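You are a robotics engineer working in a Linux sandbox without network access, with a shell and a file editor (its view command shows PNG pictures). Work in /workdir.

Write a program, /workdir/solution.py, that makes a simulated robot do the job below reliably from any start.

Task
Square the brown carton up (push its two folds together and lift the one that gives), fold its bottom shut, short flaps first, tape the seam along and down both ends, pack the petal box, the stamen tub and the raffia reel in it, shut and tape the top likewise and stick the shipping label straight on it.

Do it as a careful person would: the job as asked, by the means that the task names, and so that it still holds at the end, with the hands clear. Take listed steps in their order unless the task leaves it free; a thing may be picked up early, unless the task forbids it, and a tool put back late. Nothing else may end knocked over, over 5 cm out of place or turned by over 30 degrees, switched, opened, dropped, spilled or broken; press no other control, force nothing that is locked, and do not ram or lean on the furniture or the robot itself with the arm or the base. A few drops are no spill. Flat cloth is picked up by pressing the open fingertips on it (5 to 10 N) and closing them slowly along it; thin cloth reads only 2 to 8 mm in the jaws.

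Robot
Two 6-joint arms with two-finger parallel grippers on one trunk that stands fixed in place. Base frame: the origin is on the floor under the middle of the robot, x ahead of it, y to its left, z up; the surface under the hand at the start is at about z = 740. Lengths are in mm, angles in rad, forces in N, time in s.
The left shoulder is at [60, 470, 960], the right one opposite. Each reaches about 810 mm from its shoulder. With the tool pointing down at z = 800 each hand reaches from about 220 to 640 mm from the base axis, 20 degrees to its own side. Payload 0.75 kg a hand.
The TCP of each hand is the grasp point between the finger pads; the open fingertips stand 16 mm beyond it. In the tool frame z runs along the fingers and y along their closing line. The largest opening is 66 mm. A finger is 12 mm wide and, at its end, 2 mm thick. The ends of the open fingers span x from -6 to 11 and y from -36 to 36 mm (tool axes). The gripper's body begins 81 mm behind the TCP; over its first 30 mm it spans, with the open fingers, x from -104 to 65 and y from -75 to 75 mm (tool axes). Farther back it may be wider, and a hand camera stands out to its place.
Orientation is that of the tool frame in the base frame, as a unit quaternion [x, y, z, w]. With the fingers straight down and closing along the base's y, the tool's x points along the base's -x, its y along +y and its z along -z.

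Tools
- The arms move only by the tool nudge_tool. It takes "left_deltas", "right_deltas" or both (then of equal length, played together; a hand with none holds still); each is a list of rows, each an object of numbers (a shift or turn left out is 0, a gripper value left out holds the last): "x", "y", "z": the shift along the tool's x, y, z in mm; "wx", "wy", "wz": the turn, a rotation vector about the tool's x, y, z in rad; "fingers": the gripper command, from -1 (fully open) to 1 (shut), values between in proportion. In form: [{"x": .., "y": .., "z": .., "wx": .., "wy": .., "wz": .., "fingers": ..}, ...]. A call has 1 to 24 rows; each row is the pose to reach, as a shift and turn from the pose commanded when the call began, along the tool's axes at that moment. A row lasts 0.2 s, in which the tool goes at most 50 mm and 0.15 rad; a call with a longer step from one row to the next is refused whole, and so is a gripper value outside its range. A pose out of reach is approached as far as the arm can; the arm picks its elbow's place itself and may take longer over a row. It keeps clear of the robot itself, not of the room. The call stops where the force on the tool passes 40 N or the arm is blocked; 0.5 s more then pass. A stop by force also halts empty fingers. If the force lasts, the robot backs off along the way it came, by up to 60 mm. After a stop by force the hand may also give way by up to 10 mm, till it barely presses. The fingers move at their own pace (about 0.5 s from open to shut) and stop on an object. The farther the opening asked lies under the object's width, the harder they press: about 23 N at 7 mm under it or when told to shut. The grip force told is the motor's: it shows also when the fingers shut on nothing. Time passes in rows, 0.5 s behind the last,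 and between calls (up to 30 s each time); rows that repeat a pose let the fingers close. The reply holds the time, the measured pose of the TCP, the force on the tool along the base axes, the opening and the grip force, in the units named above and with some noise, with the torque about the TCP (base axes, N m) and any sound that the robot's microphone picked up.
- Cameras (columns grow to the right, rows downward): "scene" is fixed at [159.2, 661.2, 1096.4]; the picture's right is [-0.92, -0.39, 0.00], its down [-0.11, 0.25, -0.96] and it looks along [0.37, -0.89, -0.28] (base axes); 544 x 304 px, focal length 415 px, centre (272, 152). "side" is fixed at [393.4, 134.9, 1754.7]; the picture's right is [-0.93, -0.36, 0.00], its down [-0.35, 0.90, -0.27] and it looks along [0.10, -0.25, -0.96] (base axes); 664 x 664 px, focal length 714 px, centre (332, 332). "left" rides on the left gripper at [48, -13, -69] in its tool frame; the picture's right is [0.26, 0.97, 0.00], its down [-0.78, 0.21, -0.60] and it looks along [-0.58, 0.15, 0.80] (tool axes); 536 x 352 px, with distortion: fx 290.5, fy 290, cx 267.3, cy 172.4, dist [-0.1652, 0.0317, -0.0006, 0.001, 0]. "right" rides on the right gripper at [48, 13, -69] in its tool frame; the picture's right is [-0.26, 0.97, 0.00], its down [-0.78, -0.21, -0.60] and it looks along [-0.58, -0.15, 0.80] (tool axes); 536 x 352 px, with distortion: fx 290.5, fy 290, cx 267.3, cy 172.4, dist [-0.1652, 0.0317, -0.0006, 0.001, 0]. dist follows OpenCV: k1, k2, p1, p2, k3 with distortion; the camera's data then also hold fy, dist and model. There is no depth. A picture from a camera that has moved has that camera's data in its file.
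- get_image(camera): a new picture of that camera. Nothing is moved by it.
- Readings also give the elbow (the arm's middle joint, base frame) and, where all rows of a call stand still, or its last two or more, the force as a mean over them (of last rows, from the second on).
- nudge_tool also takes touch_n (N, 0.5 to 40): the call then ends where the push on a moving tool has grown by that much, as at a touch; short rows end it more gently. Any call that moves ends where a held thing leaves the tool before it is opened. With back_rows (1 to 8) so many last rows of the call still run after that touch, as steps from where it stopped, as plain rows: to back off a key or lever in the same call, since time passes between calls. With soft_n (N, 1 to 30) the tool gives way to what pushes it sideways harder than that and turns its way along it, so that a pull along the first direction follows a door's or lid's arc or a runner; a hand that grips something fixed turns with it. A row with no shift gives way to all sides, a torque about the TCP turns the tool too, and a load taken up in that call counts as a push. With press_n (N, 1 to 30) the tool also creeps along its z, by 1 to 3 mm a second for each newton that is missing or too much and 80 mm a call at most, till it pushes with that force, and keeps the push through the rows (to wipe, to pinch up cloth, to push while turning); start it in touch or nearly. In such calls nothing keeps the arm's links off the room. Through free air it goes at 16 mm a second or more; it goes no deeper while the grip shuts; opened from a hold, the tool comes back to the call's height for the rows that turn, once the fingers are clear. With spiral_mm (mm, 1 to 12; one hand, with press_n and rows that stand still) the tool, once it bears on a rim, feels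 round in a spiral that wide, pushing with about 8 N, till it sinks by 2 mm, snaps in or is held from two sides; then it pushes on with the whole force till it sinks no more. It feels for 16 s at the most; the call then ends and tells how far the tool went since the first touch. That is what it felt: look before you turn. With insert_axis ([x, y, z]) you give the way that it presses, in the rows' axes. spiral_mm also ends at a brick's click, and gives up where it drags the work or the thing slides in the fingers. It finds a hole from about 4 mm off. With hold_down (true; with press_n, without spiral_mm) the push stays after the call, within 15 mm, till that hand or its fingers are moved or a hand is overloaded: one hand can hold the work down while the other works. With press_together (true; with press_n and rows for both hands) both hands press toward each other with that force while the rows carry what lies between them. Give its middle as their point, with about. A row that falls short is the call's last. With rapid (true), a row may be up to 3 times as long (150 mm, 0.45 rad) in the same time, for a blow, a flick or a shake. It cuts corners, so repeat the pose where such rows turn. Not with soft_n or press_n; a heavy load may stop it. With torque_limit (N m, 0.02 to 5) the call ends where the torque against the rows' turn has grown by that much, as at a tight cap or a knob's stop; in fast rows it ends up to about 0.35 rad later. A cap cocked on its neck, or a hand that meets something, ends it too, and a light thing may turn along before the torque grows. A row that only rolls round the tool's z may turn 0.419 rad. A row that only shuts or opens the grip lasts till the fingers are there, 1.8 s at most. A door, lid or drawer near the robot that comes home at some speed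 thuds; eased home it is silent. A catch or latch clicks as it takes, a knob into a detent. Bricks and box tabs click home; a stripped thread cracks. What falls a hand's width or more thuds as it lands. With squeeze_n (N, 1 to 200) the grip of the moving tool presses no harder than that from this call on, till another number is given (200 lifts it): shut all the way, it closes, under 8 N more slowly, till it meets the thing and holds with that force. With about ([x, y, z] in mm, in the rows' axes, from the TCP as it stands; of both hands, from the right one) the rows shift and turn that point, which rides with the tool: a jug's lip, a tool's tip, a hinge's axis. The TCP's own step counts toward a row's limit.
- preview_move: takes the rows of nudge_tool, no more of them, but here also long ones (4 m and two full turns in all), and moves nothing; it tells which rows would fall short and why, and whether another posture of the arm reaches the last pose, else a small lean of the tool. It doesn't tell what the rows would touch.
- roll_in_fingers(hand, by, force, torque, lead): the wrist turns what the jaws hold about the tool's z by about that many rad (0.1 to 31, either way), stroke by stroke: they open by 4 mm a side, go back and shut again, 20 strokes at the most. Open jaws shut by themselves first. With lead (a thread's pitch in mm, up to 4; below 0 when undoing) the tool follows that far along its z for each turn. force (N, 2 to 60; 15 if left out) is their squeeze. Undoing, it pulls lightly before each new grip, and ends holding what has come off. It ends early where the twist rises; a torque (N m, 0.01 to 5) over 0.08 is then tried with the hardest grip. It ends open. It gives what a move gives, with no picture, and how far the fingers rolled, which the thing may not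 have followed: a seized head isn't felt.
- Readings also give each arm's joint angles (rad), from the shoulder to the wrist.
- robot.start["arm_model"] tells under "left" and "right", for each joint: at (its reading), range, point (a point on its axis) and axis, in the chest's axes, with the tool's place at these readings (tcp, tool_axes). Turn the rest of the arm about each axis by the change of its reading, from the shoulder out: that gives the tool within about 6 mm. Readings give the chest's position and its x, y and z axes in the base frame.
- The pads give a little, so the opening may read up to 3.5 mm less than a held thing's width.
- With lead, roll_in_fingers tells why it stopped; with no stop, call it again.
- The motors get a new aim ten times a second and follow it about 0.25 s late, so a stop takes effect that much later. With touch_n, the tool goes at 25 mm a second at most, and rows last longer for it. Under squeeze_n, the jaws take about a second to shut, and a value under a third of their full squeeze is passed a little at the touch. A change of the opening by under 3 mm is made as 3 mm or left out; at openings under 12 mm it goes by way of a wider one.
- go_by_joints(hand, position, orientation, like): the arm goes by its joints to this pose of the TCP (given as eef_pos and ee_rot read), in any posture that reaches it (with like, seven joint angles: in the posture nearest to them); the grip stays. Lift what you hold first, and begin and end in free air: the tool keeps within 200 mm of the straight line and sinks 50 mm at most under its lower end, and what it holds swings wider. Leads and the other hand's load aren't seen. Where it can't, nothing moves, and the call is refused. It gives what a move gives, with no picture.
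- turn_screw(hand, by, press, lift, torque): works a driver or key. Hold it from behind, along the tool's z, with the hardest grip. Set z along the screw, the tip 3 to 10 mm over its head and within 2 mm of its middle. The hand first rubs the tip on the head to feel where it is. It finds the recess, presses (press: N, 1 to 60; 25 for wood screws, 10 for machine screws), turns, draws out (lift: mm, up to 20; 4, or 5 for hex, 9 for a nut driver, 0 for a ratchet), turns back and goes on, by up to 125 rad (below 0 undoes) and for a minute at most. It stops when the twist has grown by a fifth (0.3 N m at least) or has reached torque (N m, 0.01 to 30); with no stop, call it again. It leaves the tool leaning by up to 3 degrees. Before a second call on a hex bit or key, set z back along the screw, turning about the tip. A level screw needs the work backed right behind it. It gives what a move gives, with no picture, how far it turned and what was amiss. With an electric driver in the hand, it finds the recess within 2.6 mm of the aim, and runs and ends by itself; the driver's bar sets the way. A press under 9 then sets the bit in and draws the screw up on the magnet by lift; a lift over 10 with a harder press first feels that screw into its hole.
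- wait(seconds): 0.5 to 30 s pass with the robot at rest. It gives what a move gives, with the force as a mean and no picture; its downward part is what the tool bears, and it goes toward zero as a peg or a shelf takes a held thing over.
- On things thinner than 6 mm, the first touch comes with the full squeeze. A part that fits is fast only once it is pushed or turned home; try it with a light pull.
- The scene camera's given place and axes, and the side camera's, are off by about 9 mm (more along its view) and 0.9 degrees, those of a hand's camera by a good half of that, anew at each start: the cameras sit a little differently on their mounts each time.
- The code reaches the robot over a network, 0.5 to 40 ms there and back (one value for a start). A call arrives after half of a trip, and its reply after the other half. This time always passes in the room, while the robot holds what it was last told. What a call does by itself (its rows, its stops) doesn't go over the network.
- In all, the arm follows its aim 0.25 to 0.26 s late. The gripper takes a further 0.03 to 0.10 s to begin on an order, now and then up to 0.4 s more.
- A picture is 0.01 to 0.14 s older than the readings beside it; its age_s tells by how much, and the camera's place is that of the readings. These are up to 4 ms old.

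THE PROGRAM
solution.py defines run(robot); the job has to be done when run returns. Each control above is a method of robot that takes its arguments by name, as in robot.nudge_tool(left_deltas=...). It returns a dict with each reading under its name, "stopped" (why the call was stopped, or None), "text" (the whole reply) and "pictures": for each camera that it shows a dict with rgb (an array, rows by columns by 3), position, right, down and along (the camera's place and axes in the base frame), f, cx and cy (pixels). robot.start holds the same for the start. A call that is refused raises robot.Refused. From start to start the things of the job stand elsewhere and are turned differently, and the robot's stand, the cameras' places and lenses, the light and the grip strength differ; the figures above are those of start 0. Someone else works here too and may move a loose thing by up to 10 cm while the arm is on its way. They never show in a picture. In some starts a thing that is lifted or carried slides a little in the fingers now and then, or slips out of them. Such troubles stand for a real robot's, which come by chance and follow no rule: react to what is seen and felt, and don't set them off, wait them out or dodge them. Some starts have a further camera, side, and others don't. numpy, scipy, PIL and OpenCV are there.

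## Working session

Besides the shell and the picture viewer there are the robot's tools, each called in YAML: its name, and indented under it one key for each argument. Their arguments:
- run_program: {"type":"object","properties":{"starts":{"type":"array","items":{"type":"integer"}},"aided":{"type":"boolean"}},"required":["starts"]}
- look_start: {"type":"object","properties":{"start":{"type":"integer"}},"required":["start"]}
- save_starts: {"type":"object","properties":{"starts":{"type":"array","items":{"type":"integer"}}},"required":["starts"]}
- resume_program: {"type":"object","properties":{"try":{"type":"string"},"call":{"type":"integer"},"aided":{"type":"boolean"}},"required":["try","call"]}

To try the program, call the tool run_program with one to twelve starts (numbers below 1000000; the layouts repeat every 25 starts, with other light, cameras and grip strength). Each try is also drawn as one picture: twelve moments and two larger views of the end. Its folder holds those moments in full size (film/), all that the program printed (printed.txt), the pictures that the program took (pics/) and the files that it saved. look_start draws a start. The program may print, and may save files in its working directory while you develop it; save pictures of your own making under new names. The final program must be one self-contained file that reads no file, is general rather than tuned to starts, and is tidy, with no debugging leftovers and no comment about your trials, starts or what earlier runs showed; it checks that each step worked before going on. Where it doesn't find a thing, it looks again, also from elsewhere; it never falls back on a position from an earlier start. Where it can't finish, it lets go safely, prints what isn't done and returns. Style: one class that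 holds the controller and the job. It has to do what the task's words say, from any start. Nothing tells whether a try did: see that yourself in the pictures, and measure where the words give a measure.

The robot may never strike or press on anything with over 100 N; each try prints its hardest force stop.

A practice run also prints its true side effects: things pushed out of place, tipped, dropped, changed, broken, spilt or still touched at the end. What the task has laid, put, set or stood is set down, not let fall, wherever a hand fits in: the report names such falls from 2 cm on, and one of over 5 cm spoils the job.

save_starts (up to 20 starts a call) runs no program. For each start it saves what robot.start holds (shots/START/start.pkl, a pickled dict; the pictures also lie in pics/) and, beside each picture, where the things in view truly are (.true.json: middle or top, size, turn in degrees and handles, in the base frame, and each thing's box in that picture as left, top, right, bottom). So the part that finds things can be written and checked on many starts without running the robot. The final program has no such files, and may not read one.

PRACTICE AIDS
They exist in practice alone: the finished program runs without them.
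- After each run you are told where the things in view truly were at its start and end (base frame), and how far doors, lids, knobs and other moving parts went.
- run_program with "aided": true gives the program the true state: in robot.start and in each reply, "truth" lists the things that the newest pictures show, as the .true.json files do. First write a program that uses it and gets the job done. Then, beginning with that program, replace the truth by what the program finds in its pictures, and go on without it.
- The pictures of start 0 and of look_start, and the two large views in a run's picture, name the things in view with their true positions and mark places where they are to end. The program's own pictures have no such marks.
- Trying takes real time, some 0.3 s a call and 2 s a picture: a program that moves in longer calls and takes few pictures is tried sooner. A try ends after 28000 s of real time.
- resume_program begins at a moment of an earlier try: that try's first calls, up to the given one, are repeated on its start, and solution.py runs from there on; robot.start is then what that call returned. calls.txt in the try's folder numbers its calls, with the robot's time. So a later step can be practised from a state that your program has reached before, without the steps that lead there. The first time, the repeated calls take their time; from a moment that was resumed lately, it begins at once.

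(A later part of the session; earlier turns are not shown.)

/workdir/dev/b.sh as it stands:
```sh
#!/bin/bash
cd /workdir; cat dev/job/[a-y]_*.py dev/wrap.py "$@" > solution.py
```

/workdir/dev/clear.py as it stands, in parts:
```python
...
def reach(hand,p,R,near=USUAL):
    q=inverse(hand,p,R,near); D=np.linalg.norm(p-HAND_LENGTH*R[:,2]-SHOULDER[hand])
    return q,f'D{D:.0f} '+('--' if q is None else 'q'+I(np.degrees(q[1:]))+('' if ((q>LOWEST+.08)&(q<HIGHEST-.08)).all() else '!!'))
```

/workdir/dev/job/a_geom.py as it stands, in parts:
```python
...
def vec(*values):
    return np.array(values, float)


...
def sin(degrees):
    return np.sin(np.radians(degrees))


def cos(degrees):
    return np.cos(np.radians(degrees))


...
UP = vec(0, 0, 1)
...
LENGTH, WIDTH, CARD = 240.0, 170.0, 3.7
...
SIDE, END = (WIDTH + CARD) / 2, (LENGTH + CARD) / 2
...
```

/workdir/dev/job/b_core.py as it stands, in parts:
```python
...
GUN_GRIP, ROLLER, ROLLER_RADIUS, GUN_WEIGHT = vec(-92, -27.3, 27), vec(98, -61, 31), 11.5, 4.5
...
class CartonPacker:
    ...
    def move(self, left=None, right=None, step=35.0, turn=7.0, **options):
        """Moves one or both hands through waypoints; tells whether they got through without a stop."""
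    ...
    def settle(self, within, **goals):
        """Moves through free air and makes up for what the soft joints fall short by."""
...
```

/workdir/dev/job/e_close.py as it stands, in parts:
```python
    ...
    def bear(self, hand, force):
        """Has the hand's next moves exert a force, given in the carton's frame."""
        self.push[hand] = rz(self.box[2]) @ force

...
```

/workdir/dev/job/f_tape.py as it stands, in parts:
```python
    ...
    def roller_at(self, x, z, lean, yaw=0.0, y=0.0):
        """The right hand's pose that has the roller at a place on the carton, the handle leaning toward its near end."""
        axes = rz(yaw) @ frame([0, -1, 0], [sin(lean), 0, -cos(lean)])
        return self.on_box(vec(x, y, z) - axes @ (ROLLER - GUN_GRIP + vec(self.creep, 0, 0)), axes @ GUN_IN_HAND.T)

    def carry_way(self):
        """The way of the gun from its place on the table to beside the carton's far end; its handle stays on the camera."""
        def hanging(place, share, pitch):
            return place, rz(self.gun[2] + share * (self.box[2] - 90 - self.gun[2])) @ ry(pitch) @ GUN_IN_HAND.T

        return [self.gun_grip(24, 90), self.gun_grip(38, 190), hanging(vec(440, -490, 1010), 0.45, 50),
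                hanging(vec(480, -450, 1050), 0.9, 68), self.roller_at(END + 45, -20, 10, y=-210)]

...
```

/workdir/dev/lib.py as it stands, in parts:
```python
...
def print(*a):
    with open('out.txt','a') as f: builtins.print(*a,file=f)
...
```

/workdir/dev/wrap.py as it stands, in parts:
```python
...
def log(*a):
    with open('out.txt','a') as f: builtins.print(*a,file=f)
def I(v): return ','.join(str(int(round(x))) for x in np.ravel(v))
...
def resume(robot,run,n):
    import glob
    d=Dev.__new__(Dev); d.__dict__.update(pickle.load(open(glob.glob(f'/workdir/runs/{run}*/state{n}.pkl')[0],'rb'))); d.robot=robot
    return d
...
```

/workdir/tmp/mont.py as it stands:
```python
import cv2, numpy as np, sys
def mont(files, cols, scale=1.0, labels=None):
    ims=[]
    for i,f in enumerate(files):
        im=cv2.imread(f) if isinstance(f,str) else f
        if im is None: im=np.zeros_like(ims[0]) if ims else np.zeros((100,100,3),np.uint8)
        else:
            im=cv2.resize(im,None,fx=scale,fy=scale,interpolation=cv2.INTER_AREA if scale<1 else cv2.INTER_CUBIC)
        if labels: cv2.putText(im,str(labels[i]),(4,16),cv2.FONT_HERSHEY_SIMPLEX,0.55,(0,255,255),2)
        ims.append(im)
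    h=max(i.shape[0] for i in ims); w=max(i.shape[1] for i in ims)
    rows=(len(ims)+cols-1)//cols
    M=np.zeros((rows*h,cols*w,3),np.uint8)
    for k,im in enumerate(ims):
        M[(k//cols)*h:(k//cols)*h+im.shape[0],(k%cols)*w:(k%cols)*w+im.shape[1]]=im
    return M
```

```bash
cd /workdir && sed -n 82,130p dev/job/b_core.py; cat dev/job/c_square.py dev/job/d_stand.py
```

```text
                    return -1.0
                wrist = p - HAND_LENGTH * R[:, 2]
                least = min(least, (q - LOWEST).min(), (HIGHEST - q).min(), abs(q[4]), q[2] - 0.35,
                            max(wrist[0] - 50, abs(wrist[1]) - 100) / 150)
        return least

    def easiest(self, hand, ways, enough=0.4):
        """The first of several ways that the arm follows with ease, else the best, and the posture to begin it in."""
        best = (0.0, None, None)
        for way in ways:
            for near in (USUAL, USUAL * vec(1, 1, 1, 1, -1, 1) + vec(0, 0, 0, 1, 0, -1), USUAL * vec(1, 1, 1, 1, -1, 1) - vec(0, 0, 0, 1, 0, -1)):
                ease = min(self.ease(hand, way, near), enough)
                if ease > best[0]:
                    best = ease, way, self.solve(hand, *way[0][:2], near)
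                if ease == enough:
                    return best[1:]
        if best[1] is None:
            raise RuntimeError(f'a place is out of the {hand} arm\'s reach')
        return best[1:]

    def order(self, hand, q, slack):
        """The joint command under which the arm comes to rest at the true angles q."""
        asked = q - self.error[hand][:6] + FRICTION_BAND * slack - droop(hand, q, self.push[hand])
        return np.clip(asked, LOWEST + 0.003, HIGHEST - 0.003)

    def anchor(self, *hands):
        """Takes the measured pose of a hand in free air as its aim, which clears any drift."""
        for hand in hands:
            self.joints[hand] = self.read_joints(hand) + self.error[hand][:6]
            self.aim[hand] = self.pose(hand)
            self.command[hand] = forward(hand, self.order(hand, self.joints[hand], self.slack[hand]))

    def travel(self, hand, p, R, near=USUAL):
        """Goes through free air by the joints."""
        q = self.solve(hand, p, R, near)
        if q is None:
            raise RuntimeError(f'a place is out of the {hand} arm\'s reach')
        slack = np.clip((q - self.joints[hand]) / 0.004, -1, 1)
        asked = self.order(hand, q, slack)
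        place, axes = forward(hand, asked)
        self.call('go_by_joints', hand=hand, position=place.tolist(), like=np.insert(asked, 2, 0).tolist(),
                  orientation=Rotation.from_matrix(axes).as_quat().tolist())
        self.joints[hand], self.aim[hand], self.command[hand], self.slack[hand] = q, (p, R), (place, axes), slack

    def stations(self, hand, state, goal, count):
        """The states of one arm, row by row, on its way to a waypoint: joint angles, or (place, axes, grip)."""
        (p0, R0), q0 = state['aim'], state['joints']
        for k in range(1, count + 1):
            if isinstance(goal, np.ndarray):

    # ------------------------------------------------------------ squaring the carton up

    def fold_pose(self, hand, place, yaw, lean, across):
        """Shut fingers with the back of one finger's end at a place, leaning toward the carton and along its fold."""
        push, ahead = MIRROR[hand] * rz(yaw)[:, 1], rz(yaw)[:, 0]
        z = unit(push * np.tan(np.radians(lean)) + ahead * np.tan(np.radians(across)) - UP)
        R = frame(z, np.cross(rz(yaw)[:, 1], z))
        return *by_tip(place + UP * 6 * abs(R[2, 0]) - 2 * push, R), SHUT

    def square(self):
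        """Pushes the two folds together and lifts them, well past square, as the creases spring back."""
        x, y, yaw, _ = self.lying
        left = rz(yaw)[:, 1]
        fold = vec(x, y, TABLE) + left * LENGTH / 2
        across = next(a for a in range(0, 50, 5) if all(
            self.solve('left', *self.fold_pose('left', fold + UP * z - 15 * left, yaw, 30, a)[:2], USUAL, 0.1) is not None for z in (0, 190)))

        def hands(front, end, back=0.0, rise=0.0):
            """The poses that hold the folds while the long wall stands at `front` degrees and the short one at `end`."""
            opened = min((front + end - 2) / 70, 1.0)
            ramps = 30 + 8 * opened, 24 + 11 * opened
            heights = LENGTH * sin(front) + 2.7 - 6 * min(front / 20, 1), WIDTH * sin(end) + 3 - 7 * opened
            runs = 0, LENGTH * cos(front) + WIDTH * cos(end)
            return {hand: self.fold_pose(hand, fold - left * run - MIRROR[hand] * left * (CARD * sin(angle) + back) + UP * (height + rise),
                                         yaw, ramp, across * (hand == 'left'))
                    for hand, ramp, height, run, angle in zip(HANDS, ramps, heights, runs, (front, end))}

        def squeeze(force):
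            self.push = {hand: MIRROR[hand] * left * force for hand in HANDS}

        for hand, pose in hands(0, 2, 12, 170).items():
            self.travel(hand, *pose[:2])
        self.move(**hands(0, 2, 12, 40))
        for rise in (0, -1, 1, 0):
            self.move(**hands(0, 2, 10, 8), step=10)
            self.settle(0.8, **hands(0, 2, 3, rise))
            force, spans = 0.0, []
            for end in (2, 2, 2, 2, 4, 6, 8, 11, 14, 18, 22):
                felt = (self.force('left') - self.force('right')) @ left / 2
                force = np.clip(force + min(0.7 * (26 - 1.4 * max(end - 11, 0) - felt), 10), 0, 35)
                squeeze(force)
                self.move(**hands(0, end, 0, rise), step=5)
                spans.append(np.linalg.norm(np.subtract(*[p + 16 * R[:, 2] for p, R in map(self.pose, HANDS)])))
            log(np.array(spans))
            if spans[-1] < spans[3] - 3:
                break
            self.move(**hands(0, 4), step=8)
            squeeze(0)
            self.move(**hands(0, 2, 10, 2), step=8)
            self.anchor(*HANDS)
        else:
            raise RuntimeError('the carton does not open')
        for front, end, force in ((4, 24, 8), (12, 28, 5), (22, 34, 3), (30, 40, 2), (37, 48, 2), (43, 57, 2), (49, 63, 2), (54, 70, 2), (62, 80, 3)):
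            squeeze(force)
            self.move(**hands(front, end), step=12)
        squeeze(0)
        for front, end in ((50, 68), (40, 58), (30, 50), (15, 61), (4, 70)):
            self.move(**hands(front, end), step=15)
        self.move(**hands(1, 74, 25), step=10)
        self.move(**hands(1, 74, 50, 130))
        self.anchor(*HANDS)

    def probe(self):
        pass

    # ------------------------------------------------------------ standing the tube on its top flaps

    def find_tube(self):
        """Measures the squared tube as it lies."""
        x, y, yaw, _ = self.lying
        middle, _ = lying_pose(x, y, yaw, 70)
        views = [self.look_from('left', vec(280, middle[1] / 2 + 190, 1130), middle),
                 self.look_from('right', vec(270, middle[1] - 80, 1200), middle)]

        self.lying = self.measure(views, 'card', lying_solids, (x, y, yaw, 70), (30, 30, 10, 15))

    def ways_up(self):
        """Ways to take the tube by its upper bottom flap and swing it, bottom up, to where `self.box` is."""
        x, y, yaw, corner = self.lying
        start = vec(x, y, TABLE + CARD) + rz(yaw) @ vec(-HINGE[0], -WIDTH * cos(corner), WIDTH * sin(corner) + CARD / 2)
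        end = self.on_box(self.hinge('right'), DOWN)[0]
        for first, slant, early in itertools.product((15, 25, 35), (20, 10, 30, 0, -8, -15, -22), (0, 0.25)):
            in_flap = frame([cos(slant), sin(slant), 0], [sin(slant), -cos(slant), 0])

            def held(moved, rise, turned, pitch):
                turn = rz(yaw + turned * (self.box[2] - 90 - yaw)) @ ry(pitch)
                return start + moved * (end - start) + rise * UP + turn @ vec(-50, 0, 0), turn @ in_flap

            p, R = held(0, 0, 0, 0)[0], held(0, 0, 0, first)[1]
            before = p - 68 * held(0, 0, 0, 0.6 * first)[1][:, 2]
            yield [(before + 120 * UP, R), (before, R, OPEN), (p, R), (p + 2.4 * first * UP, R)] + [
                held(*station) for station in ((0.1 + early, 110, early / 2, 42), (0.3 + early, 110, 0.2 + early, 58),
                                               (0.7 + early, 80, 0.6 + early, 75), (1, 45, 1, 91), (1, 30, 1, 91))]

    def stand_up(self):
        """Stands the tube bottom up; the right hand keeps hold of its flap."""
        self.rim = TABLE + FLAP + 2 * HINGE[0]
        self.box = vec(405, np.clip(self.lying[1], -190, -150), TURNED, 74, 0, 0, 0, 0)
        way, posture = self.easiest('right', self.ways_up())
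        self.travel('left', PARK['left'], DOWN)
        self.travel('right', *way[0], posture)
        self.settle(2, right=way[1])
        self.move(right=way[2], step=12)
        (p, R), rise = way[2], way[3][0] - way[2][0]
        slack = 50 * np.tan(np.arcsin(-R[2, 2]))
        self.set_grip('right', jaws(CARD + slack + 4))
        self.move(right=[(p + share * rise, R, jaws(CARD + (1 - share) * slack)) for share in (0.15, 0.4)], step=5)
        self.set_grip('right', SHUT)
        self.probe()
        self.move(right=way[3:], step=18, turn=5)
        self.anchor('right')
        self.probe()
        self.lower('right', 40)
        self.probe()

    def lower(self, hand, most, stride=4.0):
        """Lowers a hand till what it holds rests on something; tells whether it does."""
        p, R = self.aim[hand]
        lags = []
        for depth in np.arange(stride, most + stride, stride):
            self.move(**{hand: (p - depth * UP, R)})
            lags.append(self.pose(hand)[0][2] - self.aim[hand][0][2])
            if lags[-1] > min(lags) + 3.5:
                break
        log('  lags', np.array(lags))
        self.move(**{hand: (self.aim[hand][0] + (lags[-1] - min(lags) - 1) * UP, R)})
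        self.anchor(hand)
        return lags[-1] > min(lags) + 3.5

    def box_solids(self, box):
        """The standing carton; `box` holds its place, turn and corner, and the flaps to the right, far, left and near."""
        below = np.full(4, 0.0 if self.rim > TABLE + FLAP + HINGE[0] else 90.0)
        return vec(*box[:2], self.rim - HINGE[0]) + carton_plates(box[3], np.r_[box[4:], below]) @ rz(box[2]).T

    def find_box(self, *hands):
        """Measures the standing carton and its upper flaps."""
        middle = vec(*self.box[:2], self.rim - 30)
        views = [self.look_from(hand, middle + place, middle) for hand in hands for place in BOX_VIEWS[hand]]
        self.box = self.measure(views, 'card', self.box_solids, self.box, (25, 25, 8, 10, 12, 12, 12, 12))

    def note_pinch(self, hand):
        """Works out from the measured carton where a hand holds its long flap."""
        p, R = self.aim[hand]
        origin, turn, _ = self.on_box(self.hinge(hand), rx(-MIRROR[hand] * self.box[LONG_FLAP[hand]]))
        self.pinch[hand] = (p - origin) @ turn, turn.T @ R
        log('  pinch', self.pinch[hand][0], np.degrees(rotvec(self.pinch[hand][1] @ DOWN.T)))

    def carry_box(self, hand, x, y, yaw):
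        """Carries the carton by the long flap that a hand holds."""
        start, way = self.box[:3].copy(), []
        for share in np.linspace(0, 1, 7):
            self.box[:3] = start + share * (vec(x, y, yaw) - start)
            p, R, _ = self.flap_pinch(hand, self.box[LONG_FLAP[hand]])
            way.append((p + 22 * UP, R))
        self.move(**{hand: way}, step=15, turn=5)
        self.anchor(hand)
        self.lower(hand, 30)
```

```bash
cd /workdir && cat dev/job/e_close.py dev/wrap.py dev/f4.py dev/f5.py; cat dev/s.sh dev/t.py
```

```text
    # ------------------------------------------------------------ folding an end shut

    def on_box(self, place, R, grip=None):
        """A waypoint given in the carton's frame: from the middle of its rim, x along the seam."""
        turn = rz(self.box[2])
        return vec(*self.box[:2], self.rim) + turn @ place, turn @ R, grip

    def bear(self, hand, force):
        """Has the hand's next moves exert a force, given in the carton's frame."""
        self.push[hand] = rz(self.box[2]) @ force

    def hinge(self, hand):
        """The middle of the hinge of the long flap on a hand's side."""
        return -MIRROR[hand] * vec(WIDTH * cos(self.box[3]), WIDTH * sin(self.box[3]) + CARD, 0) / 2

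    def square_frame(self, hand):
        """Sets the carton's frame to where it will be once it has come square behind the wall that a hand holds."""
        before = self.hinge(hand)
        self.box[3] = 90
        self.box[:2] += (rz(self.box[2]) @ (before - self.hinge(hand)))[:2]

    def flap_pinch(self, hand, angle, back=0.0, grip=None):
        """The pose that holds the long flap on a hand's side while it is folded in by an angle."""
        turn, (place, R) = rx(-MIRROR[hand] * angle), self.pinch[hand]
        return self.on_box(self.hinge(hand) + turn @ (place - back * R[:, 2]), turn @ R, grip)

    def take_flap(self, hand, along, height, R):
        """Pinches the long flap on a hand's side."""
        self.pinch[hand] = vec(along, 0, height), R
        angle = self.box[LONG_FLAP[hand]]
        p, R, _ = self.flap_pinch(hand, angle, 65)
        self.travel(hand, p + (self.rim + 190 - p[2]) * UP, R)
        self.settle(2, **{hand: (p, R, jaws(44))})
        self.move(**{hand: self.flap_pinch(hand, angle)}, step=12)
        self.set_grip(hand, SHUT)

    def splay(self, left, right):
        """Bends the long flaps, which both hands hold, so far out that they come to rest at these angles."""
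        for angles in ((left / 0.58 - 10, right / 0.58 - 10), (left, right)):
            self.move(**{hand: self.flap_pinch(hand, angle) for hand, angle in zip(HANDS, angles)}, step=10, turn=5)
        self.box[[LONG_FLAP['left'], LONG_FLAP['right']]] = left, right

    def on_short_flap(self, end, angle, across, R, gap=3.0):
        """Shut fingers on the far (1) or near (-1) short flap; they follow its arc and then go straight down.

        Returns the waypoint and the force that it takes.
        """
        inward, radius = vec(-end * cos(angle), 0, -sin(angle)), min(68, 58 / max(sin(angle), 0.1))
        place = vec(end * (END - radius * sin(angle)), across, radius * cos(angle) - CARD) - (gap + CARD / 2) * inward
        return self.on_box(*by_tip(place, R), SHUT), (1 + max(angle, 0) / 25) * inward

    def press_short_flap(self, hand, end, last, stance):
        """Folds a short flap in with a fingertip; `stance(angle)` tells where across it and with what axes.

        The other hand holds its long flap aside till the short one is past, and then against it, which squares the carton.
        """
        start, other = self.box[SHORT_FLAP[end]], OTHER[hand]

        def guide(angle):
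            self.box[LONG_FLAP[other]] = np.interp(angle, (20, 40), (-5, 3))
            return {other: self.flap_pinch(other, self.box[LONG_FLAP[other]])}

        self.move(**guide(start), step=6)
        (p, R, _), _ = self.on_short_flap(end, start, *stance(start), 30)
        self.travel(hand, p + (self.rim + 170 - p[2]) * UP, R)
        self.settle(2, **{hand: (p, R, SHUT)})
        for angle in np.linspace(last, start + 8, int((last - start) / 15) + 1)[::-1]:
            waypoint, force = self.on_short_flap(end, angle, *stance(angle))
            self.bear(hand, force)
            self.move(**{hand: waypoint}, **guide(angle), step=8)
            self.probe()

    def crease(self, end, across, R):
        """The left hand folds a short flap well in, so that it stays half down."""
        self.press_short_flap('left', end, 102, lambda angle: (across, R))
        self.push['left'] = np.zeros(3)
        way = [self.on_short_flap(end, angle, across, R, gap)[0] for angle, gap in ((75, 3), (50, 3), (35, 15))]
        p, R, _ = way[-1]
        self.move(left=way + [(p - 70 * R[:, 2] + 70 * UP, R)], step=20)
        self.anchor('left')
        self.box[SHORT_FLAP[end]] = 48

    def hold_far_flap(self):
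        """The right hand draws the far short flap over and keeps it down."""
        def stance(angle):
            share = np.clip((angle - 10) / 50, 0, 1)
            return 18 * share - 30, tool(90, 30 - 25 * share)

        self.press_short_flap('right', 1, 96, stance)

    def astride(self, y, z, roll, finger, opening=66.0):
        """The left hand astride its long flap from the near end, by its inner (-1) or outer (1) fingertip."""
        R = tool(-5, 63, roll)
        place = vec(-74, y, z) + (finger + 1) / 2 * opening * R[0, 1] * vec(1, 0, 0)
        return self.on_box(*by_tip(place, R, finger * (opening / 2 + 1)), jaws(opening))

    def fold_left_flap(self):
        """The left hand's inner finger keeps the near flap down till the outer one has leaned the long flap over it."""
        self.set_grip('left', OPEN)
        for station, force in (((40, 56, 0, -1), (0, 0)), ((36, 25, 0, -1), (0, 3)), ((33, 1, 0, -1), (0, 5)), ((32, -2, 35, -1), (2, 5)),
                               ((26, -2, 62, -1), (4, 6)), ((42, 44, 45, 1), (5, 5)), ((31, 26, 20, 1), (4, 6)),
                               ((30, 10, -4, 1), (1, 9)), ((30, 6, -12, 1), (0, 12))):
            self.bear('left', -vec(0, *force))
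            self.move(left=self.astride(*station), step=8, turn=5)
            self.probe()
        self.bear('left', -16 * UP)
        self.move(left=[self.astride(30, 6, -12, 1, opening) for opening in (55, 44, 33, 22, 11, 0)]
                  + [self.astride(28, 6, 3, -1, opening) for opening in (0, 11, 22, 33, 44, 55, 66, 66)]
                  + [self.astride(32, 6, -20, -1)], turn=5)
        self.probe()
        self.back_off('right', 0, None, 150)

    def fold_right_flap(self):
        """The right hand pushes its long flap over, against the left hand's outer finger behind the other wall."""
        R = tool(90, 40)

        def at(angle, gap=3.0):
            return self.on_box(*by_tip(vec(-42, -SIDE, 0) + rx(-angle) @ vec(0, -CARD / 2 - gap, 68 - angle / 10), R), SHUT)

        start = self.box[LONG_FLAP['right']]
        p, axes, _ = at(start, 25)
        self.move(right=(p + (self.rim + 150 - p[2]) * UP, axes))
        self.settle(2, right=at(start, 25))
        for angle, force in ((15, 2), (40, 3), (65, 6), (82, 9), (90, 13)):
            self.bear('right', force * vec(0, cos(angle), -sin(angle)))
            self.move(right=at(angle), step=8)
            self.probe()

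    def span_seam(self):
        """The left hand opens across the seam and holds both long flaps down."""
        self.bear('left', -14 * UP)
        self.move(left=[self.astride(28, 6, 4, -1, opening) for opening in (66, 55, 44, 33, 22, 11, 0, 0)]
                  + [self.astride(30, 6, -8, 1, opening) for opening in (0, 11, 22, 33, 44, 56, 56)], turn=5)
        self.probe()
        self.bear('left', -24 * UP)
        self.move(left=self.astride(29, 6, 0, 1, 56), turn=4)
        self.back_off('right', 0, None, 150)
        self.box[4:] = 90

    def prepare_bottom(self):
        """Creases the short flap at the blunt corner, which keeps the tube square from then on."""
        self.find_box('left')
        self.note_pinch('right')
        self.square_frame('right')
        self.crease(1, -66, tool(230, 58))
        self.box[3] = 80
        self.find_box('left')
        self.note_pinch('right')
        self.probe()
        self.carry_box('right', *self.work, SEAM)
        self.find_box('left')
        self.note_pinch('right')
        self.probe()

    def fold_shut(self):
        """Folds the short flaps and then the long ones; the left hand ends holding the seam down."""
        self.square_frame('right')
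        self.crease(-1, -58, tool(-35, 48))
        self.find_box('left')
        self.probe()
        self.take_flap('left', -88, 62, tool(0, 62))
        self.box[LONG_FLAP['right']] = -3
        self.back_off('right', 70, jaws(30), 60)
        self.square_frame('left')
        self.hold_far_flap()
        self.fold_left_flap()
        self.fold_right_flap()
        self.span_seam()
        self.probe()


# ======================================================== dev wrapper (not in the final program)
import pickle, builtins, traceback, os, time
np.set_printoptions(precision=1, suppress=True, linewidth=170)
def log(*a):
    with open('out.txt','a') as f: builtins.print(*a,file=f)
def I(v): return ','.join(str(int(round(x))) for x in np.ravel(v))
class Dev(CartonPacker):
    verbose=False
    def __init__(s,robot):
        s.n=0; s.truth={}; s.note(robot.start); CartonPacker.__init__(s,robot)
    def note(s,r):
        for t in r.get('truth',[]): s.truth[t['name']]=t; t['n']=s.n
    def save(s):
        d={k:v for k,v in s.__dict__.items() if k not in('robot','reading')}; d['reading']={k:v for k,v in s.reading.items() if k!='pictures'}
        pickle.dump(d,open(f'state{s.n}.pkl','wb'))
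    def call(s,name,**kw):
        r=CartonPacker.call(s,name,**kw); s.n+=1; s.note(r)
        extra=[l for l in r['text'].split('\n') if l and not l.startswith(('left_','right_','chest','time_s','stops so far','taken')) and 'allow a turn' not in l]
        if extra: log('  TEXT',s.n,[l[:150] for l in extra])
        return r
    def show(s,hands=HANDS,more=''):
        o=f'[{s.n}]'
        for h in hands:
            p,R=s.pose(h); o+=f" {h[0]} p={I(p)} e={I(p-s.aim[h][0])} F={I(s.force(h))}"+(f" w={s.opening(h):.1f}" if s.reading[h+'_gripper_force']>1 and s.opening(h)>0.5 else '')
        log(o,more)
    def move(s,left=None,right=None,**kw):
        ok=CartonPacker.move(s,left,right,**kw); s.save()
        if s.verbose or not ok: s.show([h for h,w in zip(HANDS,(left,right)) if w is not None])
        return ok
    def travel(s,*a,**k):
        CartonPacker.travel(s,*a,**k); s.save()
    def view(s,hand):
        v=CartonPacker.view(s,hand); v['n']=s.n; s.save()
        pickle.dump(dict(reading=s.reading,error=s.error,tone=s.table_tone,truth=s.truth),open(f'view{s.n}.pkl','wb'))
        return v
    def look(s,cam,name=None):
        pic=s.call('get_image',camera=cam)['pictures'][cam]; s.save()
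        if name: cv2.imwrite(f'{name}.png',pic['rgb'][:,:,::-1])
    def angles(s):
        T={k[13:]:t for k,t in s.truth.items() if k.startswith('brown carton') and t.get('n',0)>=s.n-2}
        g=lambda n:(f"{T[n]['now']:.0f}" if n in T else '?')
        w=[T[k]['now'] if k!='back wall' else 180-T[k]['now'] for k in('left wall','right wall','back wall') if k in T]
        t=T.get('')
        return ' '.join(['w',I(w[:1]),'B',*[g(k+' bottom flap') for k in ('front','back','left','right')],'T',*[g(k+' top flap') for k in ('front','back','left','right')],f"({I(t['centre'])} {t['yaw']:.0f} {t['tilt']})" if t else ''])
def resume(robot,run,n):
    import glob
    d=Dev.__new__(Dev); d.__dict__.update(pickle.load(open(glob.glob(f'/workdir/runs/{run}*/state{n}.pkl')[0],'rb'))); d.robot=robot
    return d
def run(robot):
    try: main(robot)
    except Exception as e: log('TRACE',repr(e),*[f'\n   {f.name}: {f.line[:110]}' for f in traceback.extract_tb(e.__traceback__)[1:] if f.name not in('move','rows','stations','call','travel')][-4:])
def _probe(s,name=None,cam='side'):
    s.look(cam if cam in s.cams else 'scene',name or f'p{s.n}'); s.show(HANDS,s.angles())
Dev.probe=_probe; Dev.cams=('scene','side')
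def true_gun(s):
    t=s.truth['red tape gun']; return vec(*(vec(*t['centre'][:2])+rz(t['yaw'])[:2,:2]@(44,14.7)-s.offset),t['yaw'])
def _gun(s):
    t=s.truth['red tape gun']; p,R=s.pose('right'); o=np.r_[s.offset,0]
    h=(vec(*t['handles'][0])-o-p)@R@GUN_IN_HAND; v=(vec(*t['centre'])-t['handles'][0])@R@GUN_IN_HAND
    tw=heading(v)-np.degrees(np.arctan2(18,94)); pv=np.degrees(np.arctan2(-v[2],v[0])); rol=h+ry(pv)@rz(tw)@vec(236,-31,0)
    w=(p+R@GUN_IN_HAND@rol-vec(*s.box[:2],s.rim))@rz(s.box[2])
    return f"t={s.reading['time_s']:.0f} gun h={I(h-vec(-46,-5.4,2))} tw={tw:.0f} pv={pv:.0f} roller={I(w)}"+('' if t.get('n',0)>=s.n-1 else ' STALE')
def _gprobe(s,cam='side'):
    s.look(cam,f'p{s.n}'); s.show(HANDS,_gun(s)+' '+s.angles().split('T')[1])
Dev.gprobe=_gprobe; Dev.offset=vec(-2.2,-2.8)
def main(robot):
    d=resume(robot,'073_start9',311); d.creep=13
    d.lay_tape(); d.return_gun(); d.back_off('left',40,OPEN,100); d.probe(); d.probe(cam='scene')
    c=vec(*d.box[:2],d.rim); d.look_from('right',c+rz(d.box[2])@(200,-160,120),c)
def main(robot):
    d=resume(robot,'073_start9',305); d.gun=vec(589.3,-468.8,8.8); d.creep=8
    wall, top = END + CARD / 2 + ROLLER_RADIUS, CARD / 2 + ROLLER_RADIUS
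    p,R=d.gun_grip(24); p=p+11*R[:,2]+rz(d.gun[2])@vec(-4,0,0)
    d.travel('right', p + 110 * UP, R); d.settle(1.5, right=(p + 40 * UP, R, OPEN)); d.move(right=(p, R), step=10); d.show()
    d.set_grip('right', SHUT); d.push['right'] = GUN_WEIGHT * UP; d.gprobe('scene')
    at=d.roller_at
    def go(*a,step=8):
        d.move(right=at(*a),step=step,turn=4); log('cmd',I(a)); d.gprobe()
    d.move(right=d.carry_way() + [at(wall + 25, -45, 10, y=-100)], step=30)
    d.settle(2,right=at(wall+15,-45,9)); d.gprobe()
    for o in (15,30,45):
        go(wall-o,-45,6-o*0.2); d.anchor('right')
    go(wall-45,-25,-3); go(wall-45,-5,-3)
    go(wall+20,-5,9)
#!/bin/bash
# short log of the last run
cd /workdir; r=$(ls -td runs/* | head -1); echo $r; sed 's/^\(\[[0-9]*\]\) l p=.*r p=\(.*gun\)/\1 r p=\2/; s/\(roller=[-0-9,]*\) .*(/\1 (/' $r/out.txt | cut -c1-220
import cv2,numpy as np,glob,re
r=sorted(glob.glob('/workdir/runs/*'))[-1]+'/'
ps=sorted(glob.glob(r+'p[0-9]*.png'),key=lambda f:int(re.findall(r'p(\d+)\.png',f)[0]))
a=cv2.imread(ps[-2])[150:502,0:352]; b=cv2.resize(cv2.imread(ps[-1])[60:236,270:446],None,fx=2,fy=2); c=cv2.imread(sorted(glob.glob(r+'pics/*right.png'))[-1])
cv2.imwrite('/workdir/tmp/a.png',(255*(np.hstack([a,b,c])/255.)**0.8).astype(np.uint8))
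```

```bash
cd /workdir && ls runs | tail -4 && ls runs/080*/ | head -50 | tr '\n' ' ' && ls runs/080*/film && cat dev/v.py dev/clear.py | head -80
```

```text
079_start9
080_start9
081_start9
082_start9
calls.txt film film.png out.txt p315.png p319.png p323.png p328.png p335.png p341.png p344.png p347.png p350.png p352.png p358.png p360.png p363.png p364.png pics printed.txt solution.py state313.pkl state314.pkl state315.pkl state316.pkl state317.pkl state318.pkl state319.pkl state320.pkl state321.pkl state322.pkl state323.pkl state324.pkl state325.pkl state326.pkl state327.pkl state328.pkl state329.pkl state330.pkl state331.pkl state332.pkl state333.pkl state334.pkl state335.pkl state336.pkl state337.pkl state338.pkl state339.pkl state341.pkl state342.pkl 00_304s.png
01_320s.png
02_320s.png
03_338s.png
04_359s.png
05_359s.png
06_370s.png
07_370s.png
08_372s.png
09_378s.png
10_378s.png
11_381s.png
#!/usr/bin/env python3
"""v.py [run] pattern cols scale : montage of saved pictures of the last run"""
import sys,glob,os,re; sys.path.insert(0,'/workdir/tmp')
from mont import *
a=sys.argv[1:]
run=a.pop(0) if a[0].startswith('runs/') else sorted(glob.glob('/workdir/runs/*'),key=os.path.getmtime)[-1]
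fs=[]
for pat in a[0].split(','):
    fs+=sorted(glob.glob(f'{run}/{pat}.png'),key=lambda f:[int(x) if x.isdigit() else x for x in re.split(r'(\d+)',f)])
g=float(a[3]) if len(a)>3 else 0.75
ims=[(255*(cv2.imread(f)/255.)**g).astype(np.uint8) for f in fs]
ims=[cv2.resize(i,None,fx=352/i.shape[0],fy=352/i.shape[0],interpolation=cv2.INTER_AREA) if i.shape[0]>400 and len(set(j.shape for j in ims))>1 else i for i in ims]
cv2.imwrite('/workdir/tmp/a.png',mont(ims,int(a[1]),float(a[2]),[os.path.basename(f)[:-4] for f in fs]))
print(run,len(fs))

if os.path.exists(run+'/out.txt') and not os.environ.get('Q'): print(open(run+'/out.txt').read())
exec(open('/workdir/dev/off.py').read())
from scipy.spatial import cKDTree
def blk(lo,hi): return (vec(*lo)+vec(*hi))/2+CUBE*(vec(*hi)-vec(*lo))
def cloud(V,sp=5):
    n=[max(2,int(np.linalg.norm(V[k]-V[0])/sp)+1) for k in (4,2,1)]
    g=np.stack(np.meshgrid(*[np.linspace(0,1,k) for k in n],indexing='ij'),-1).reshape(-1,3); g=g[((g==0)|(g==1)).any(1)]
    w=np.prod(np.where(CUBE[None]>0,g[:,None],1-g[:,None]),2); return w@V
_c={}
def parts(hand,w):
    if (hand,w) not in _c:
        P={}
        for s,n in((-1,'f-'),(1,'f+')):
            P[n]=cloud(np.array([[(-6,6)[i] if k else(-22,14)[i],s*(w/2+j*(2 if k else 30)),16 if k else -75] for i in(0,1) for j in(0,1) for k in(0,1)],float),3)
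        y=CAMERA_PLACE[hand][1]
        P['rail']=cloud(blk((-25,-75,-105),(20,75,-79))); P['brk']=cloud(blk((-104,-21,-125),(-25,21,-81))); P['cam']=cloud(blk((30,y-18,-98),(65,y+18,-62)))
        P['wrist']=cloud(blk((-28,-30,-225),(28,30,-105)),8); _c[hand,w]=P
    return _c[hand,w]
def world(hand,p,R,w,q=None):
    P={k:p+v@R.T for k,v in parts(hand,w).items()}
    if q is not None:
        pts=chain(hand,q)[2]; a=frame(pts[3]-pts[2],UP+0.01); P['fore']=pts[2]+cloud(blk((-25,-28,0),(25,28,300)),10)@a.T
    return P
def sdf(pts,V):
    E=np.array([V[4]-V[0],V[2]-V[0],V[1]-V[0]]); L=np.linalg.norm(E,axis=1); d=np.abs((pts-V.mean(0))@np.linalg.inv(E))*L-L/2
    return np.linalg.norm(np.maximum(d,0),axis=1)+np.minimum(d.max(1),0)
NAMES=['Wr','Lr','lr','Wf','Sf','sf','Wl','Ll','ll','Wn','Sn','sn']
def gaps(P,solids,names=NAMES,lim=15):
    o=[]
    for k,v in P.items():
        for n,V in zip(names,solids):
            g=sdf(v,V).min()
            if g<lim: o.append(f'{k}/{n}:{g:.0f}')
    return ' '.join(o)
def between(P,Q):
    return min((cKDTree(b).query(a)[0].min().round(),k,l) for k,a in P.items() for l,b in Q.items())
def reach(hand,p,R,near=USUAL):
    q=inverse(hand,p,R,near); D=np.linalg.norm(p-HAND_LENGTH*R[:,2]-SHOULDER[hand])
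    return q,f'D{D:.0f} '+('--' if q is None else 'q'+I(np.degrees(q[1:]))+('' if ((q>LOWEST+.08)&(q<HIGHEST-.08)).all() else '!!'))
```

```bash
cd /workdir && python3 -c "
import cv2,numpy as np
r='runs/080_start9/'
a=cv2.imread(r+'p350.png'); b=cv2.imread(r+'p323.png'); c=cv2.imread(r+'film/07_370s.png'); print(a.shape,c.shape)
im=np.hstack([cv2.resize(x,None,fx=520/x.shape[0],fy=520/x.shape[0],interpolation=cv2.INTER_AREA) for x in (a,c)])
cv2.imwrite('tmp/a.png',(255*(im/255.)**0.75).astype(np.uint8))"; bash dev/s.sh >/dev/null; sed 's/^\(\[[0-9]*\]\) l p=.*r p=\(.*gun\)/\1 r p=\2/; s/\(roller=[-0-9,]*\) .*(/\1 (/' runs/080_start9/out.txt | cut -c1-200
```

```text
(664, 664, 3) (400, 640, 3)
  TEXT 315 ['heard: rip']
[316] r p=554,-187,1082 e=5,-4,-1 F=9,2,-2 w=22.6 t=315 gun h=15,2,10 tw=5 pv=2 roller=138,-1,-52 (448,-68,876 163 90)
[320] r p=554,-189,1098 e=5,-5,-1 F=16,2,-3 w=22.3 t=318 gun h=16,3,12 tw=4 pv=4 roller=136,3,-37 (448,-68,876 163 90)
[324] r p=553,-187,1116 e=4,-3,-1 F=14,3,-1 w=22.6 t=320 gun h=17,1,13 tw=5 pv=6 roller=137,10,-20 (448,-68,876 163 90)
  TEXT 328 ['heard: snap, rip, rip, rip']
[329] r p=412,-141,1144 e=0,-2,2 F=8,4,4 w=22.3 t=328 gun h=18,2,12 tw=4 pv=5 roller=43,10,14 (449,-66,876 163 90)
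[336] r p=415,-143,1146 e=-1,-2,3 F=-6,-1,-2 w=22.0 t=337 gun h=18,2,12 tw=3 pv=6 roller=41,11,14 (449,-66,876 163 90)
  TEXT 340 ['heard: rip, rip, rip, rip']
  TEXT 341 ['heard: rip']
[342] r p=133,-50,1062 e=0,-1,-7 F=3,-5,-5 w=21.8 t=350 gun h=17,2,10 tw=2 pv=4 roller=-143,5,1 (449,-66,876 163 90)
  TEXT 344 ['heard: rip']
[345] r p=150,-54,1047 e=-7,3,-1 F=-8,9,-4 w=22.0 t=352 gun h=17,3,11 tw=-0 pv=2 roller=-127,1,-18 (454,-68,876 164 90)
  TEXT 347 ['heard: rip']
[348] r p=152,-55,1031 e=-6,1,-2 F=-7,8,-5 w=22.0 t=354 gun h=17,2,10 tw=0 pv=1 roller=-124,-2,-33 (455,-69,876 164 90)
  TEXT 350 ['heard: rip']
[351] r p=153,-55,1016 e=-5,2,-2 F=-6,8,-6 w=22.0 t=356 gun h=18,3,9 tw=0 pv=1 roller=-123,-3,-47 (457,-69,876 164 90)
  TEXT 352 ['heard: snap']
[353] r p=162,-56,1165 e=-2,3,0 F=0,1,-8 w=22.0 t=359 gun h=18,2,11 tw=1 pv=2 roller=-159,-1,61 (456,-69,876 164 90)
[359] r p=503,-511,860 e=0,-1,3 F=2,0,-1 w=22.0 t=370 gun h=17,3,3 tw=-0 pv=1 roller=375,-268,-152 (457,-69,876 164 90)
[361] r p=502,-512,770 e=-1,-2,1 F=1,0,2 w=22.0 t=372 gun h=14,5,-11 tw=0 pv=-20 roller=385,-259,-161 (457,-69,876 164 90)
[364] l p=431,-47,1068 e=0,0,0 F=-7,7,-3 r p=504,-511,889 e=1,-1,2 F=0,0,-4 w 88 B 90 90 90 90 T 1 ? ? 0 (456,-69,876 164 90)
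[365] l p=431,-47,1068 e=0,0,0 F=-7,7,-3 r p=504,-511,889 e=1,-1,2 F=0,0,-4 w 88 B 90 90 90 90 T 1 ? ? 0 (456,-69,876 164 90)
```

View /workdir/tmp/a.png

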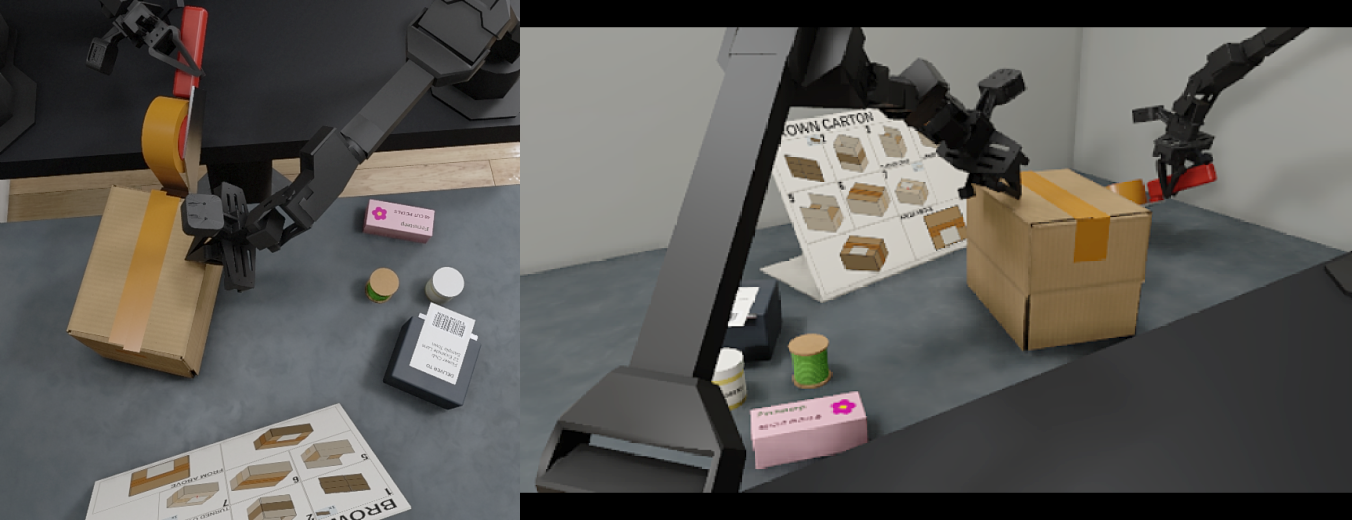

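```bash
cd /workdir && cat dev/off.py | head -40; cat > tmp/r1.py <<'E'
exec(open('/workdir/dev/clear.py').read())
class D(CartonPacker):
    def __init__(s): s.creep=13
d=D()
wall=END+CARD/2+ROLLER_RADIUS
for rim in (927.4,843.3):
  for bx in (410,490):
    d.rim=rim; d.box=vec(bx,-140,-20,90,90,90,90,90)
    for nm,x,cs in (('near',-wall,((60,0),(75,20),(80,30),(80,45))),('far',wall,((0,0),(-20,-15),(-35,-30),(-50,-45),(-35,-45)))):
      o=[]
      for lean,yaw in cs:
        p,R,_=d.roller_at(x,-45,lean,yaw); q,t=reach('right',p,R); o.append(f'({lean},{yaw}) p={I(p)} {t}')
      print(rim,bx,nm,*o,sep='\n   ')
E
python3 tmp/r1.py
```

```text
"""offline helpers: loads the job code and the views that a run saved"""
import glob,re,sys,os
exec(''.join(open(f).read() for f in sorted(glob.glob('/workdir/dev/job/[a-y]_*.py'))+['/workdir/dev/wrap.py']),globals())
log=print
class Replay:
    def __init__(s,r): s.start=r
    def get_image(s,camera): return s.start
def load(run,ns=None):
    run=glob.glob(f'/workdir/runs/{run}*')[0]
    ns=ns or sorted(int(re.findall(r'view(\d+)',f)[0]) for f in glob.glob(run+'/view*.pkl')); V=[]
    for n in ns:
        D=pickle.load(open(f'{run}/view{n}.pkl','rb')); d=CartonPacker(Replay(D['reading'])); h=list(D['reading']['pictures'])[0]
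        v=d.view(h); v['n']=n; v['truth']=D['truth']; V.append(v); d.error=D['error']; d.table_tone=D['tone']
    return d,V
def picture(v):
    g=np.exp(np.stack([v['tone'][...,1],0*v['light'],v['tone'][...,0]],-1)); g=g/g.mean(2,keepdims=True)*(v['light'][...,None]+4)-4
    return (255*np.clip(g/255,0,1)**0.8).astype(np.uint8)
def overlay(d,v,solids,colour=None,cam=None,zoom=1):
    im=cv2.resize(picture(v),None,fx=zoom,fy=zoom); cam=cam or d.camera(v); m=outline(cam,solids)
    if not len(m): return im
    px=locate(cam,solids,m); o=find_edges(d.shows(v,colour),v['clear'],px,m[:,3:],3) if colour else np.zeros(len(m))
    for p,k in zip(px,o): cv2.circle(im,tuple(np.round(((p+.5)*zoom-.5)*16).astype(int)),16,(0,255,0) if abs(k)<1.5 else (0,0,255),-1,shift=4)
    return im
sys.path.insert(0,'/workdir/tmp'); from mont import mont
927.4
   410
   near
   (60,0) p=135,-36,1013 D342 q5,123,-92,60,-120
   (75,20) p=96,-90,967 D232 q3,146,-119,65,-104
   (80,30) p=91,-124,951 D174 q4,158,-135,71,-95
   (80,45) p=105,-172,951 D103 q-4,172,3,-72,98
927.4
   410
   far
   (0,0) p=570,-194,1085 D528 q23,70,51,60,110
   (-20,-15) p=622,-241,1062 D547 q31,62,55,63,128
   (-35,-30) p=633,-294,1029 D517 q29,74,65,57,132
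   (-50,-45) p=616,-345,987 D456 q25,94,85,51,125
   (-35,-45) p=602,-315,1029 D452 q16,95,71,40,131
927.4
   490
   near
   (60,0) p=215,-36,1013 D333 q4,124,-102,49,-118
   (75,20) p=176,-90,967 D220 q2,149,-141,57,-96
   (80,30) p=171,-124,951 D169 q3,159,16,-67,93
   (80,45) p=185,-172,951 D138 q0,165,146,72,-73
927.4
   490
   far
   (0,0) p=650,-194,1085 D598 q46,29,46,73,122
   (-20,-15) p=702,-241,1062 D621 --
   (-35,-30) p=713,-294,1029 D593 q51,35,57,66,150
   (-50,-45) p=696,-345,987 D534 q40,67,76,52,140
   (-35,-45) p=682,-315,1029 D528 q32,70,62,44,143
843.3
   410
   near
   (60,0) p=135,-36,929 D324 q17,127,-101,62,-102
   (75,20) p=96,-90,883 D234 q24,146,-125,76,-86
   (80,30) p=91,-124,867 D188 q31,155,-138,89,-77
   (80,45) p=105,-172,867 D126 q39,167,3,-110,99!!
843.3
   410
   far
   (0,0) p=570,-194,1001 D495 q26,82,59,52,95
   (-20,-15) p=622,-241,978 D521 q34,73,62,56,114
   (-35,-30) p=633,-294,945 D496 q35,81,74,52,118
   (-50,-45) p=616,-345,903 D445 q34,97,95,51,109
   (-35,-45) p=602,-315,945 D429 q24,101,88,37,109
843.3
   490
   near
   (60,0) p=215,-36,929 D316 q16,128,-115,54,-98
   (75,20) p=176,-90,883 D222 q24,148,-146,75,-82
   (80,30) p=171,-124,867 D184 q32,156,15,-92,100
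   (80,45) p=185,-172,867 D156 q34,161,-33,-97,90
843.3
   490
   far
   (0,0) p=650,-194,1001 D570 q43,51,52,61,107
   (-20,-15) p=702,-241,978 D598 q58,29,53,68,133
   (-35,-30) p=713,-294,945 D575 q53,48,63,59,135
   (-50,-45) p=696,-345,903 D525 q47,71,84,51,126
   (-35,-45) p=682,-315,945 D508 q37,77,75,39,125
```

```bash
cd /workdir && cat > dev/f5.py <<'E'
def main(robot):
    d=resume(robot,'073_start9',311); d.creep=13
    wall, top = END + CARD / 2, CARD / 2 + ROLLER_RADIUS
    at=d.roller_at
    d.move(right=d.carry_way()[:-1]+[at(wall+55,-30,-20,-40,-200),at(wall + 55, -50, -45,-45, y=-60)], step=30)
    for z,lean,yaw in ((-50,-45,-45),(-30,-40,-30),(-10,-30,-15)):
        x=wall+ROLLER_RADIUS*cos(yaw)-23.5*sin(yaw)
        d.settle(2,right=at(x+10,z,lean,yaw)); d.gprobe()
        d.bear('right',vec(-5,0,GUN_WEIGHT))
        d.move(right=at(x-8,z,lean,yaw),step=5); log('cmd',z,lean,yaw,x); d.gprobe()
        d.move(right=at(x-16,z,lean,yaw),step=5); d.gprobe()
        d.push['right']=GUN_WEIGHT*UP
E
bash dev/b.sh dev/f5.py
```

```text
(no output)
```

resume_program:
  try: "073_start9"
  call: 311
  aided: true

```text
start 9: the program ran to its end; ended at 323 s after 16 calls; force stops 0; side effects: carton back bottom is still touched; carton front bottom is still touched; tape gun is still touched; picture: runs/083_start9/film.png
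truly, at the start (base frame, mm): brown carton middle [433.0, -36.0, 742.0], turned -104.0 degrees; petal box middle [319.0, 286.0, 760.0], turned -106.0 degrees; brown carton inside top [390.0, -25.0, 828.0], turned -104.0 degrees; stamen tub middle [453.0, 343.0, 769.0], turned -90.0 degrees; raffia reel middle [442.0, 235.0, 765.0], turned -84.0 degrees; shipping label middle [560.0, 308.0, 815.0], turned -118.0 degrees; brown carton left bottom flap middle [354.0, 19.0, 749.0], turned to 0.0 degrees (shut 90.0, open 0.0); brown carton front bottom flap middle [342.0, -14.0, 742.0], turned to 0.0 degrees (shut 90.0, open 0.0); brown carton left wall middle [441.0, -2.0, 749.0], turned to 2.0 degrees (shut 90.0, open 0.0); brown carton back bottom flap middle [302.0, -179.0, 752.0], turned to 0.0 degrees (shut 90.0, open 0.0); brown carton back wall middle [393.0, -201.0, 752.0], turned to 178.0 degrees (shut 90.0, open 0.0); brown carton left top flap middle [529.0, -23.0, 749.0], turned to 0.0 degrees (shut 90.0, open 0.0); brown carton front top flap middle [524.0, -58.0, 742.0], turned to 0.0 degrees (shut 90.0, open 0.0); brown carton back top flap middle [484.0, -223.0, 752.0], turned to 0.0 degrees (shut 90.0, open 0.0); label feeder middle [583.0, 296.0, 777.0], turned -118.0 degrees; carton leaflet middle [776.0, -47.0, 873.0], turned -77.0 degrees
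truly, at the end (base frame, mm): brown carton middle [448.0, -68.0, 876.0], turned 163.0 degrees; petal box middle [319.0, 286.0, 760.0], turned -106.0 degrees; brown carton inside top [422.0, -151.0, 921.0], turned 163.0 degrees; stamen tub middle [453.0, 343.0, 769.0], turned -90.0 degrees; raffia reel middle [442.0, 235.0, 765.0], turned -84.0 degrees; shipping label middle [560.0, 308.0, 815.0], turned -118.0 degrees; brown carton right bottom flap middle [344.0, -128.0, 923.0], turned to 90.0 degrees (shut 90.0, open 0.0); brown carton right wall middle [303.0, -113.0, 876.0], turned to 87.8 degrees (shut 90.0, open 0.0); red tape gun middle [633.0, -287.0, 961.0], turned 124.0 degrees; brown carton back bottom flap middle [403.0, -190.0, 927.0], turned to 90.3 degrees (shut 90.0, open 0.0); brown carton front bottom flap middle [435.0, -109.0, 927.0], turned to 90.3 degrees (shut 90.0, open 0.0); brown carton back wall middle [390.0, -232.0, 876.0], turned to 92.2 degrees (shut 90.0, open 0.0); brown carton right top flap middle [303.0, -113.0, 786.0], turned to 0.4 degrees (shut 90.0, open 0.0); brown carton left bottom flap middle [495.0, -172.0, 923.0], turned to 90.0 degrees (shut 90.0, open 0.0); brown carton back top flap middle [391.0, -230.0, 783.0], turned to 1.9 degrees (shut 90.0, open 0.0); brown carton front top flap middle [448.0, -68.0, 783.0], turned to -0.5 degrees (shut 90.0, open 0.0)
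truly, parts that move: brown carton left bottom flap turns from 90 (shut) to 0 (open) degrees: 0 at the start, 0 to 90 on the way, 90 at the end; brown carton front bottom flap turns from 90 (shut) to 0 (open) degrees: 0 at the start, 0 to 90.3 on the way, 90.3 at the end; brown carton left wall turns from 90 (shut) to 0 (open) degrees: 2 at the start, 2 to 87.8 on the way, 87.8 at the end; brown carton back bottom flap turns from 90 (shut) to 0 (open) degrees: 0 at the start, 0 to 90.3 on the way, 90.3 at the end; brown carton back wall turns from 90 (shut) to 0 (open) degrees: 178 at the start, 92.2 to 178 on the way, 92.2 at the end; brown carton left top flap turns from 90 (shut) to 0 (open) degrees: 0 at the start, 0 to 0 on the way, 0 at the end; brown carton front top flap turns from 90 (shut) to 0 (open) degrees: 0 at the start, -0.7 to 0 on the way, -0.5 at the end; brown carton back top flap turns from 90 (shut) to 0 (open) degrees: 0 at the start, 0 to 1.9 on the way, 1.9 at the end
```

```bash
cd /workdir && bash dev/s.sh
```

```text
runs/083_start9
[316] r p=651,-342,998 e=0,0,0 F=9,0,-7 w=21.8 t=315 gun h=11,7,8 tw=-0 pv=2 roller=161,-2,-50 (448,-68,876 163 90)
cmd -50 -45 -45 148.44873734152915
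[318] r p=635,-336,1001 e=1,1,3 F=15,-1,-7 w=21.8 t=317 gun h=13,8,9 tw=0 pv=2 roller=148,1,-52 (448,-68,876 163 90)
[320] r p=627,-334,998 e=0,1,1 F=12,-1,-6 w=22.0 t=318 gun h=12,7,10 tw=2 pv=5 roller=147,2,-58 (448,-68,876 163 90)
[323] r p=675,-308,1032 e=0,0,0 F=2,0,-2 w=22.0 t=320 gun h=14,6,12 tw=2 pv=5 roller=167,5,-38 (448,-68,876 163 90)
cmd -30 -40 -30 145.40929214352104
[325] r p=659,-296,1018 e=0,6,-13 F=16,1,-3 w=22.0 t=322 gun h=14,5,12 tw=2 pv=5 roller=144,9,-49 (448,-68,876 163 90)
[327] r p=653,-296,1021 e=2,4,-11 F=17,0,-5 w=22.0 t=323 gun h=13,6,13 tw=3 pv=6 roller=145,9,-50 (448,-68,876 163 90)
TRACE RuntimeError("a place is out of the right arm's reach") 
   main: d.settle(2,right=at(x+10,z,lean,yaw)); d.gprobe() 
   settle: self.move(**goals, step=10)
```

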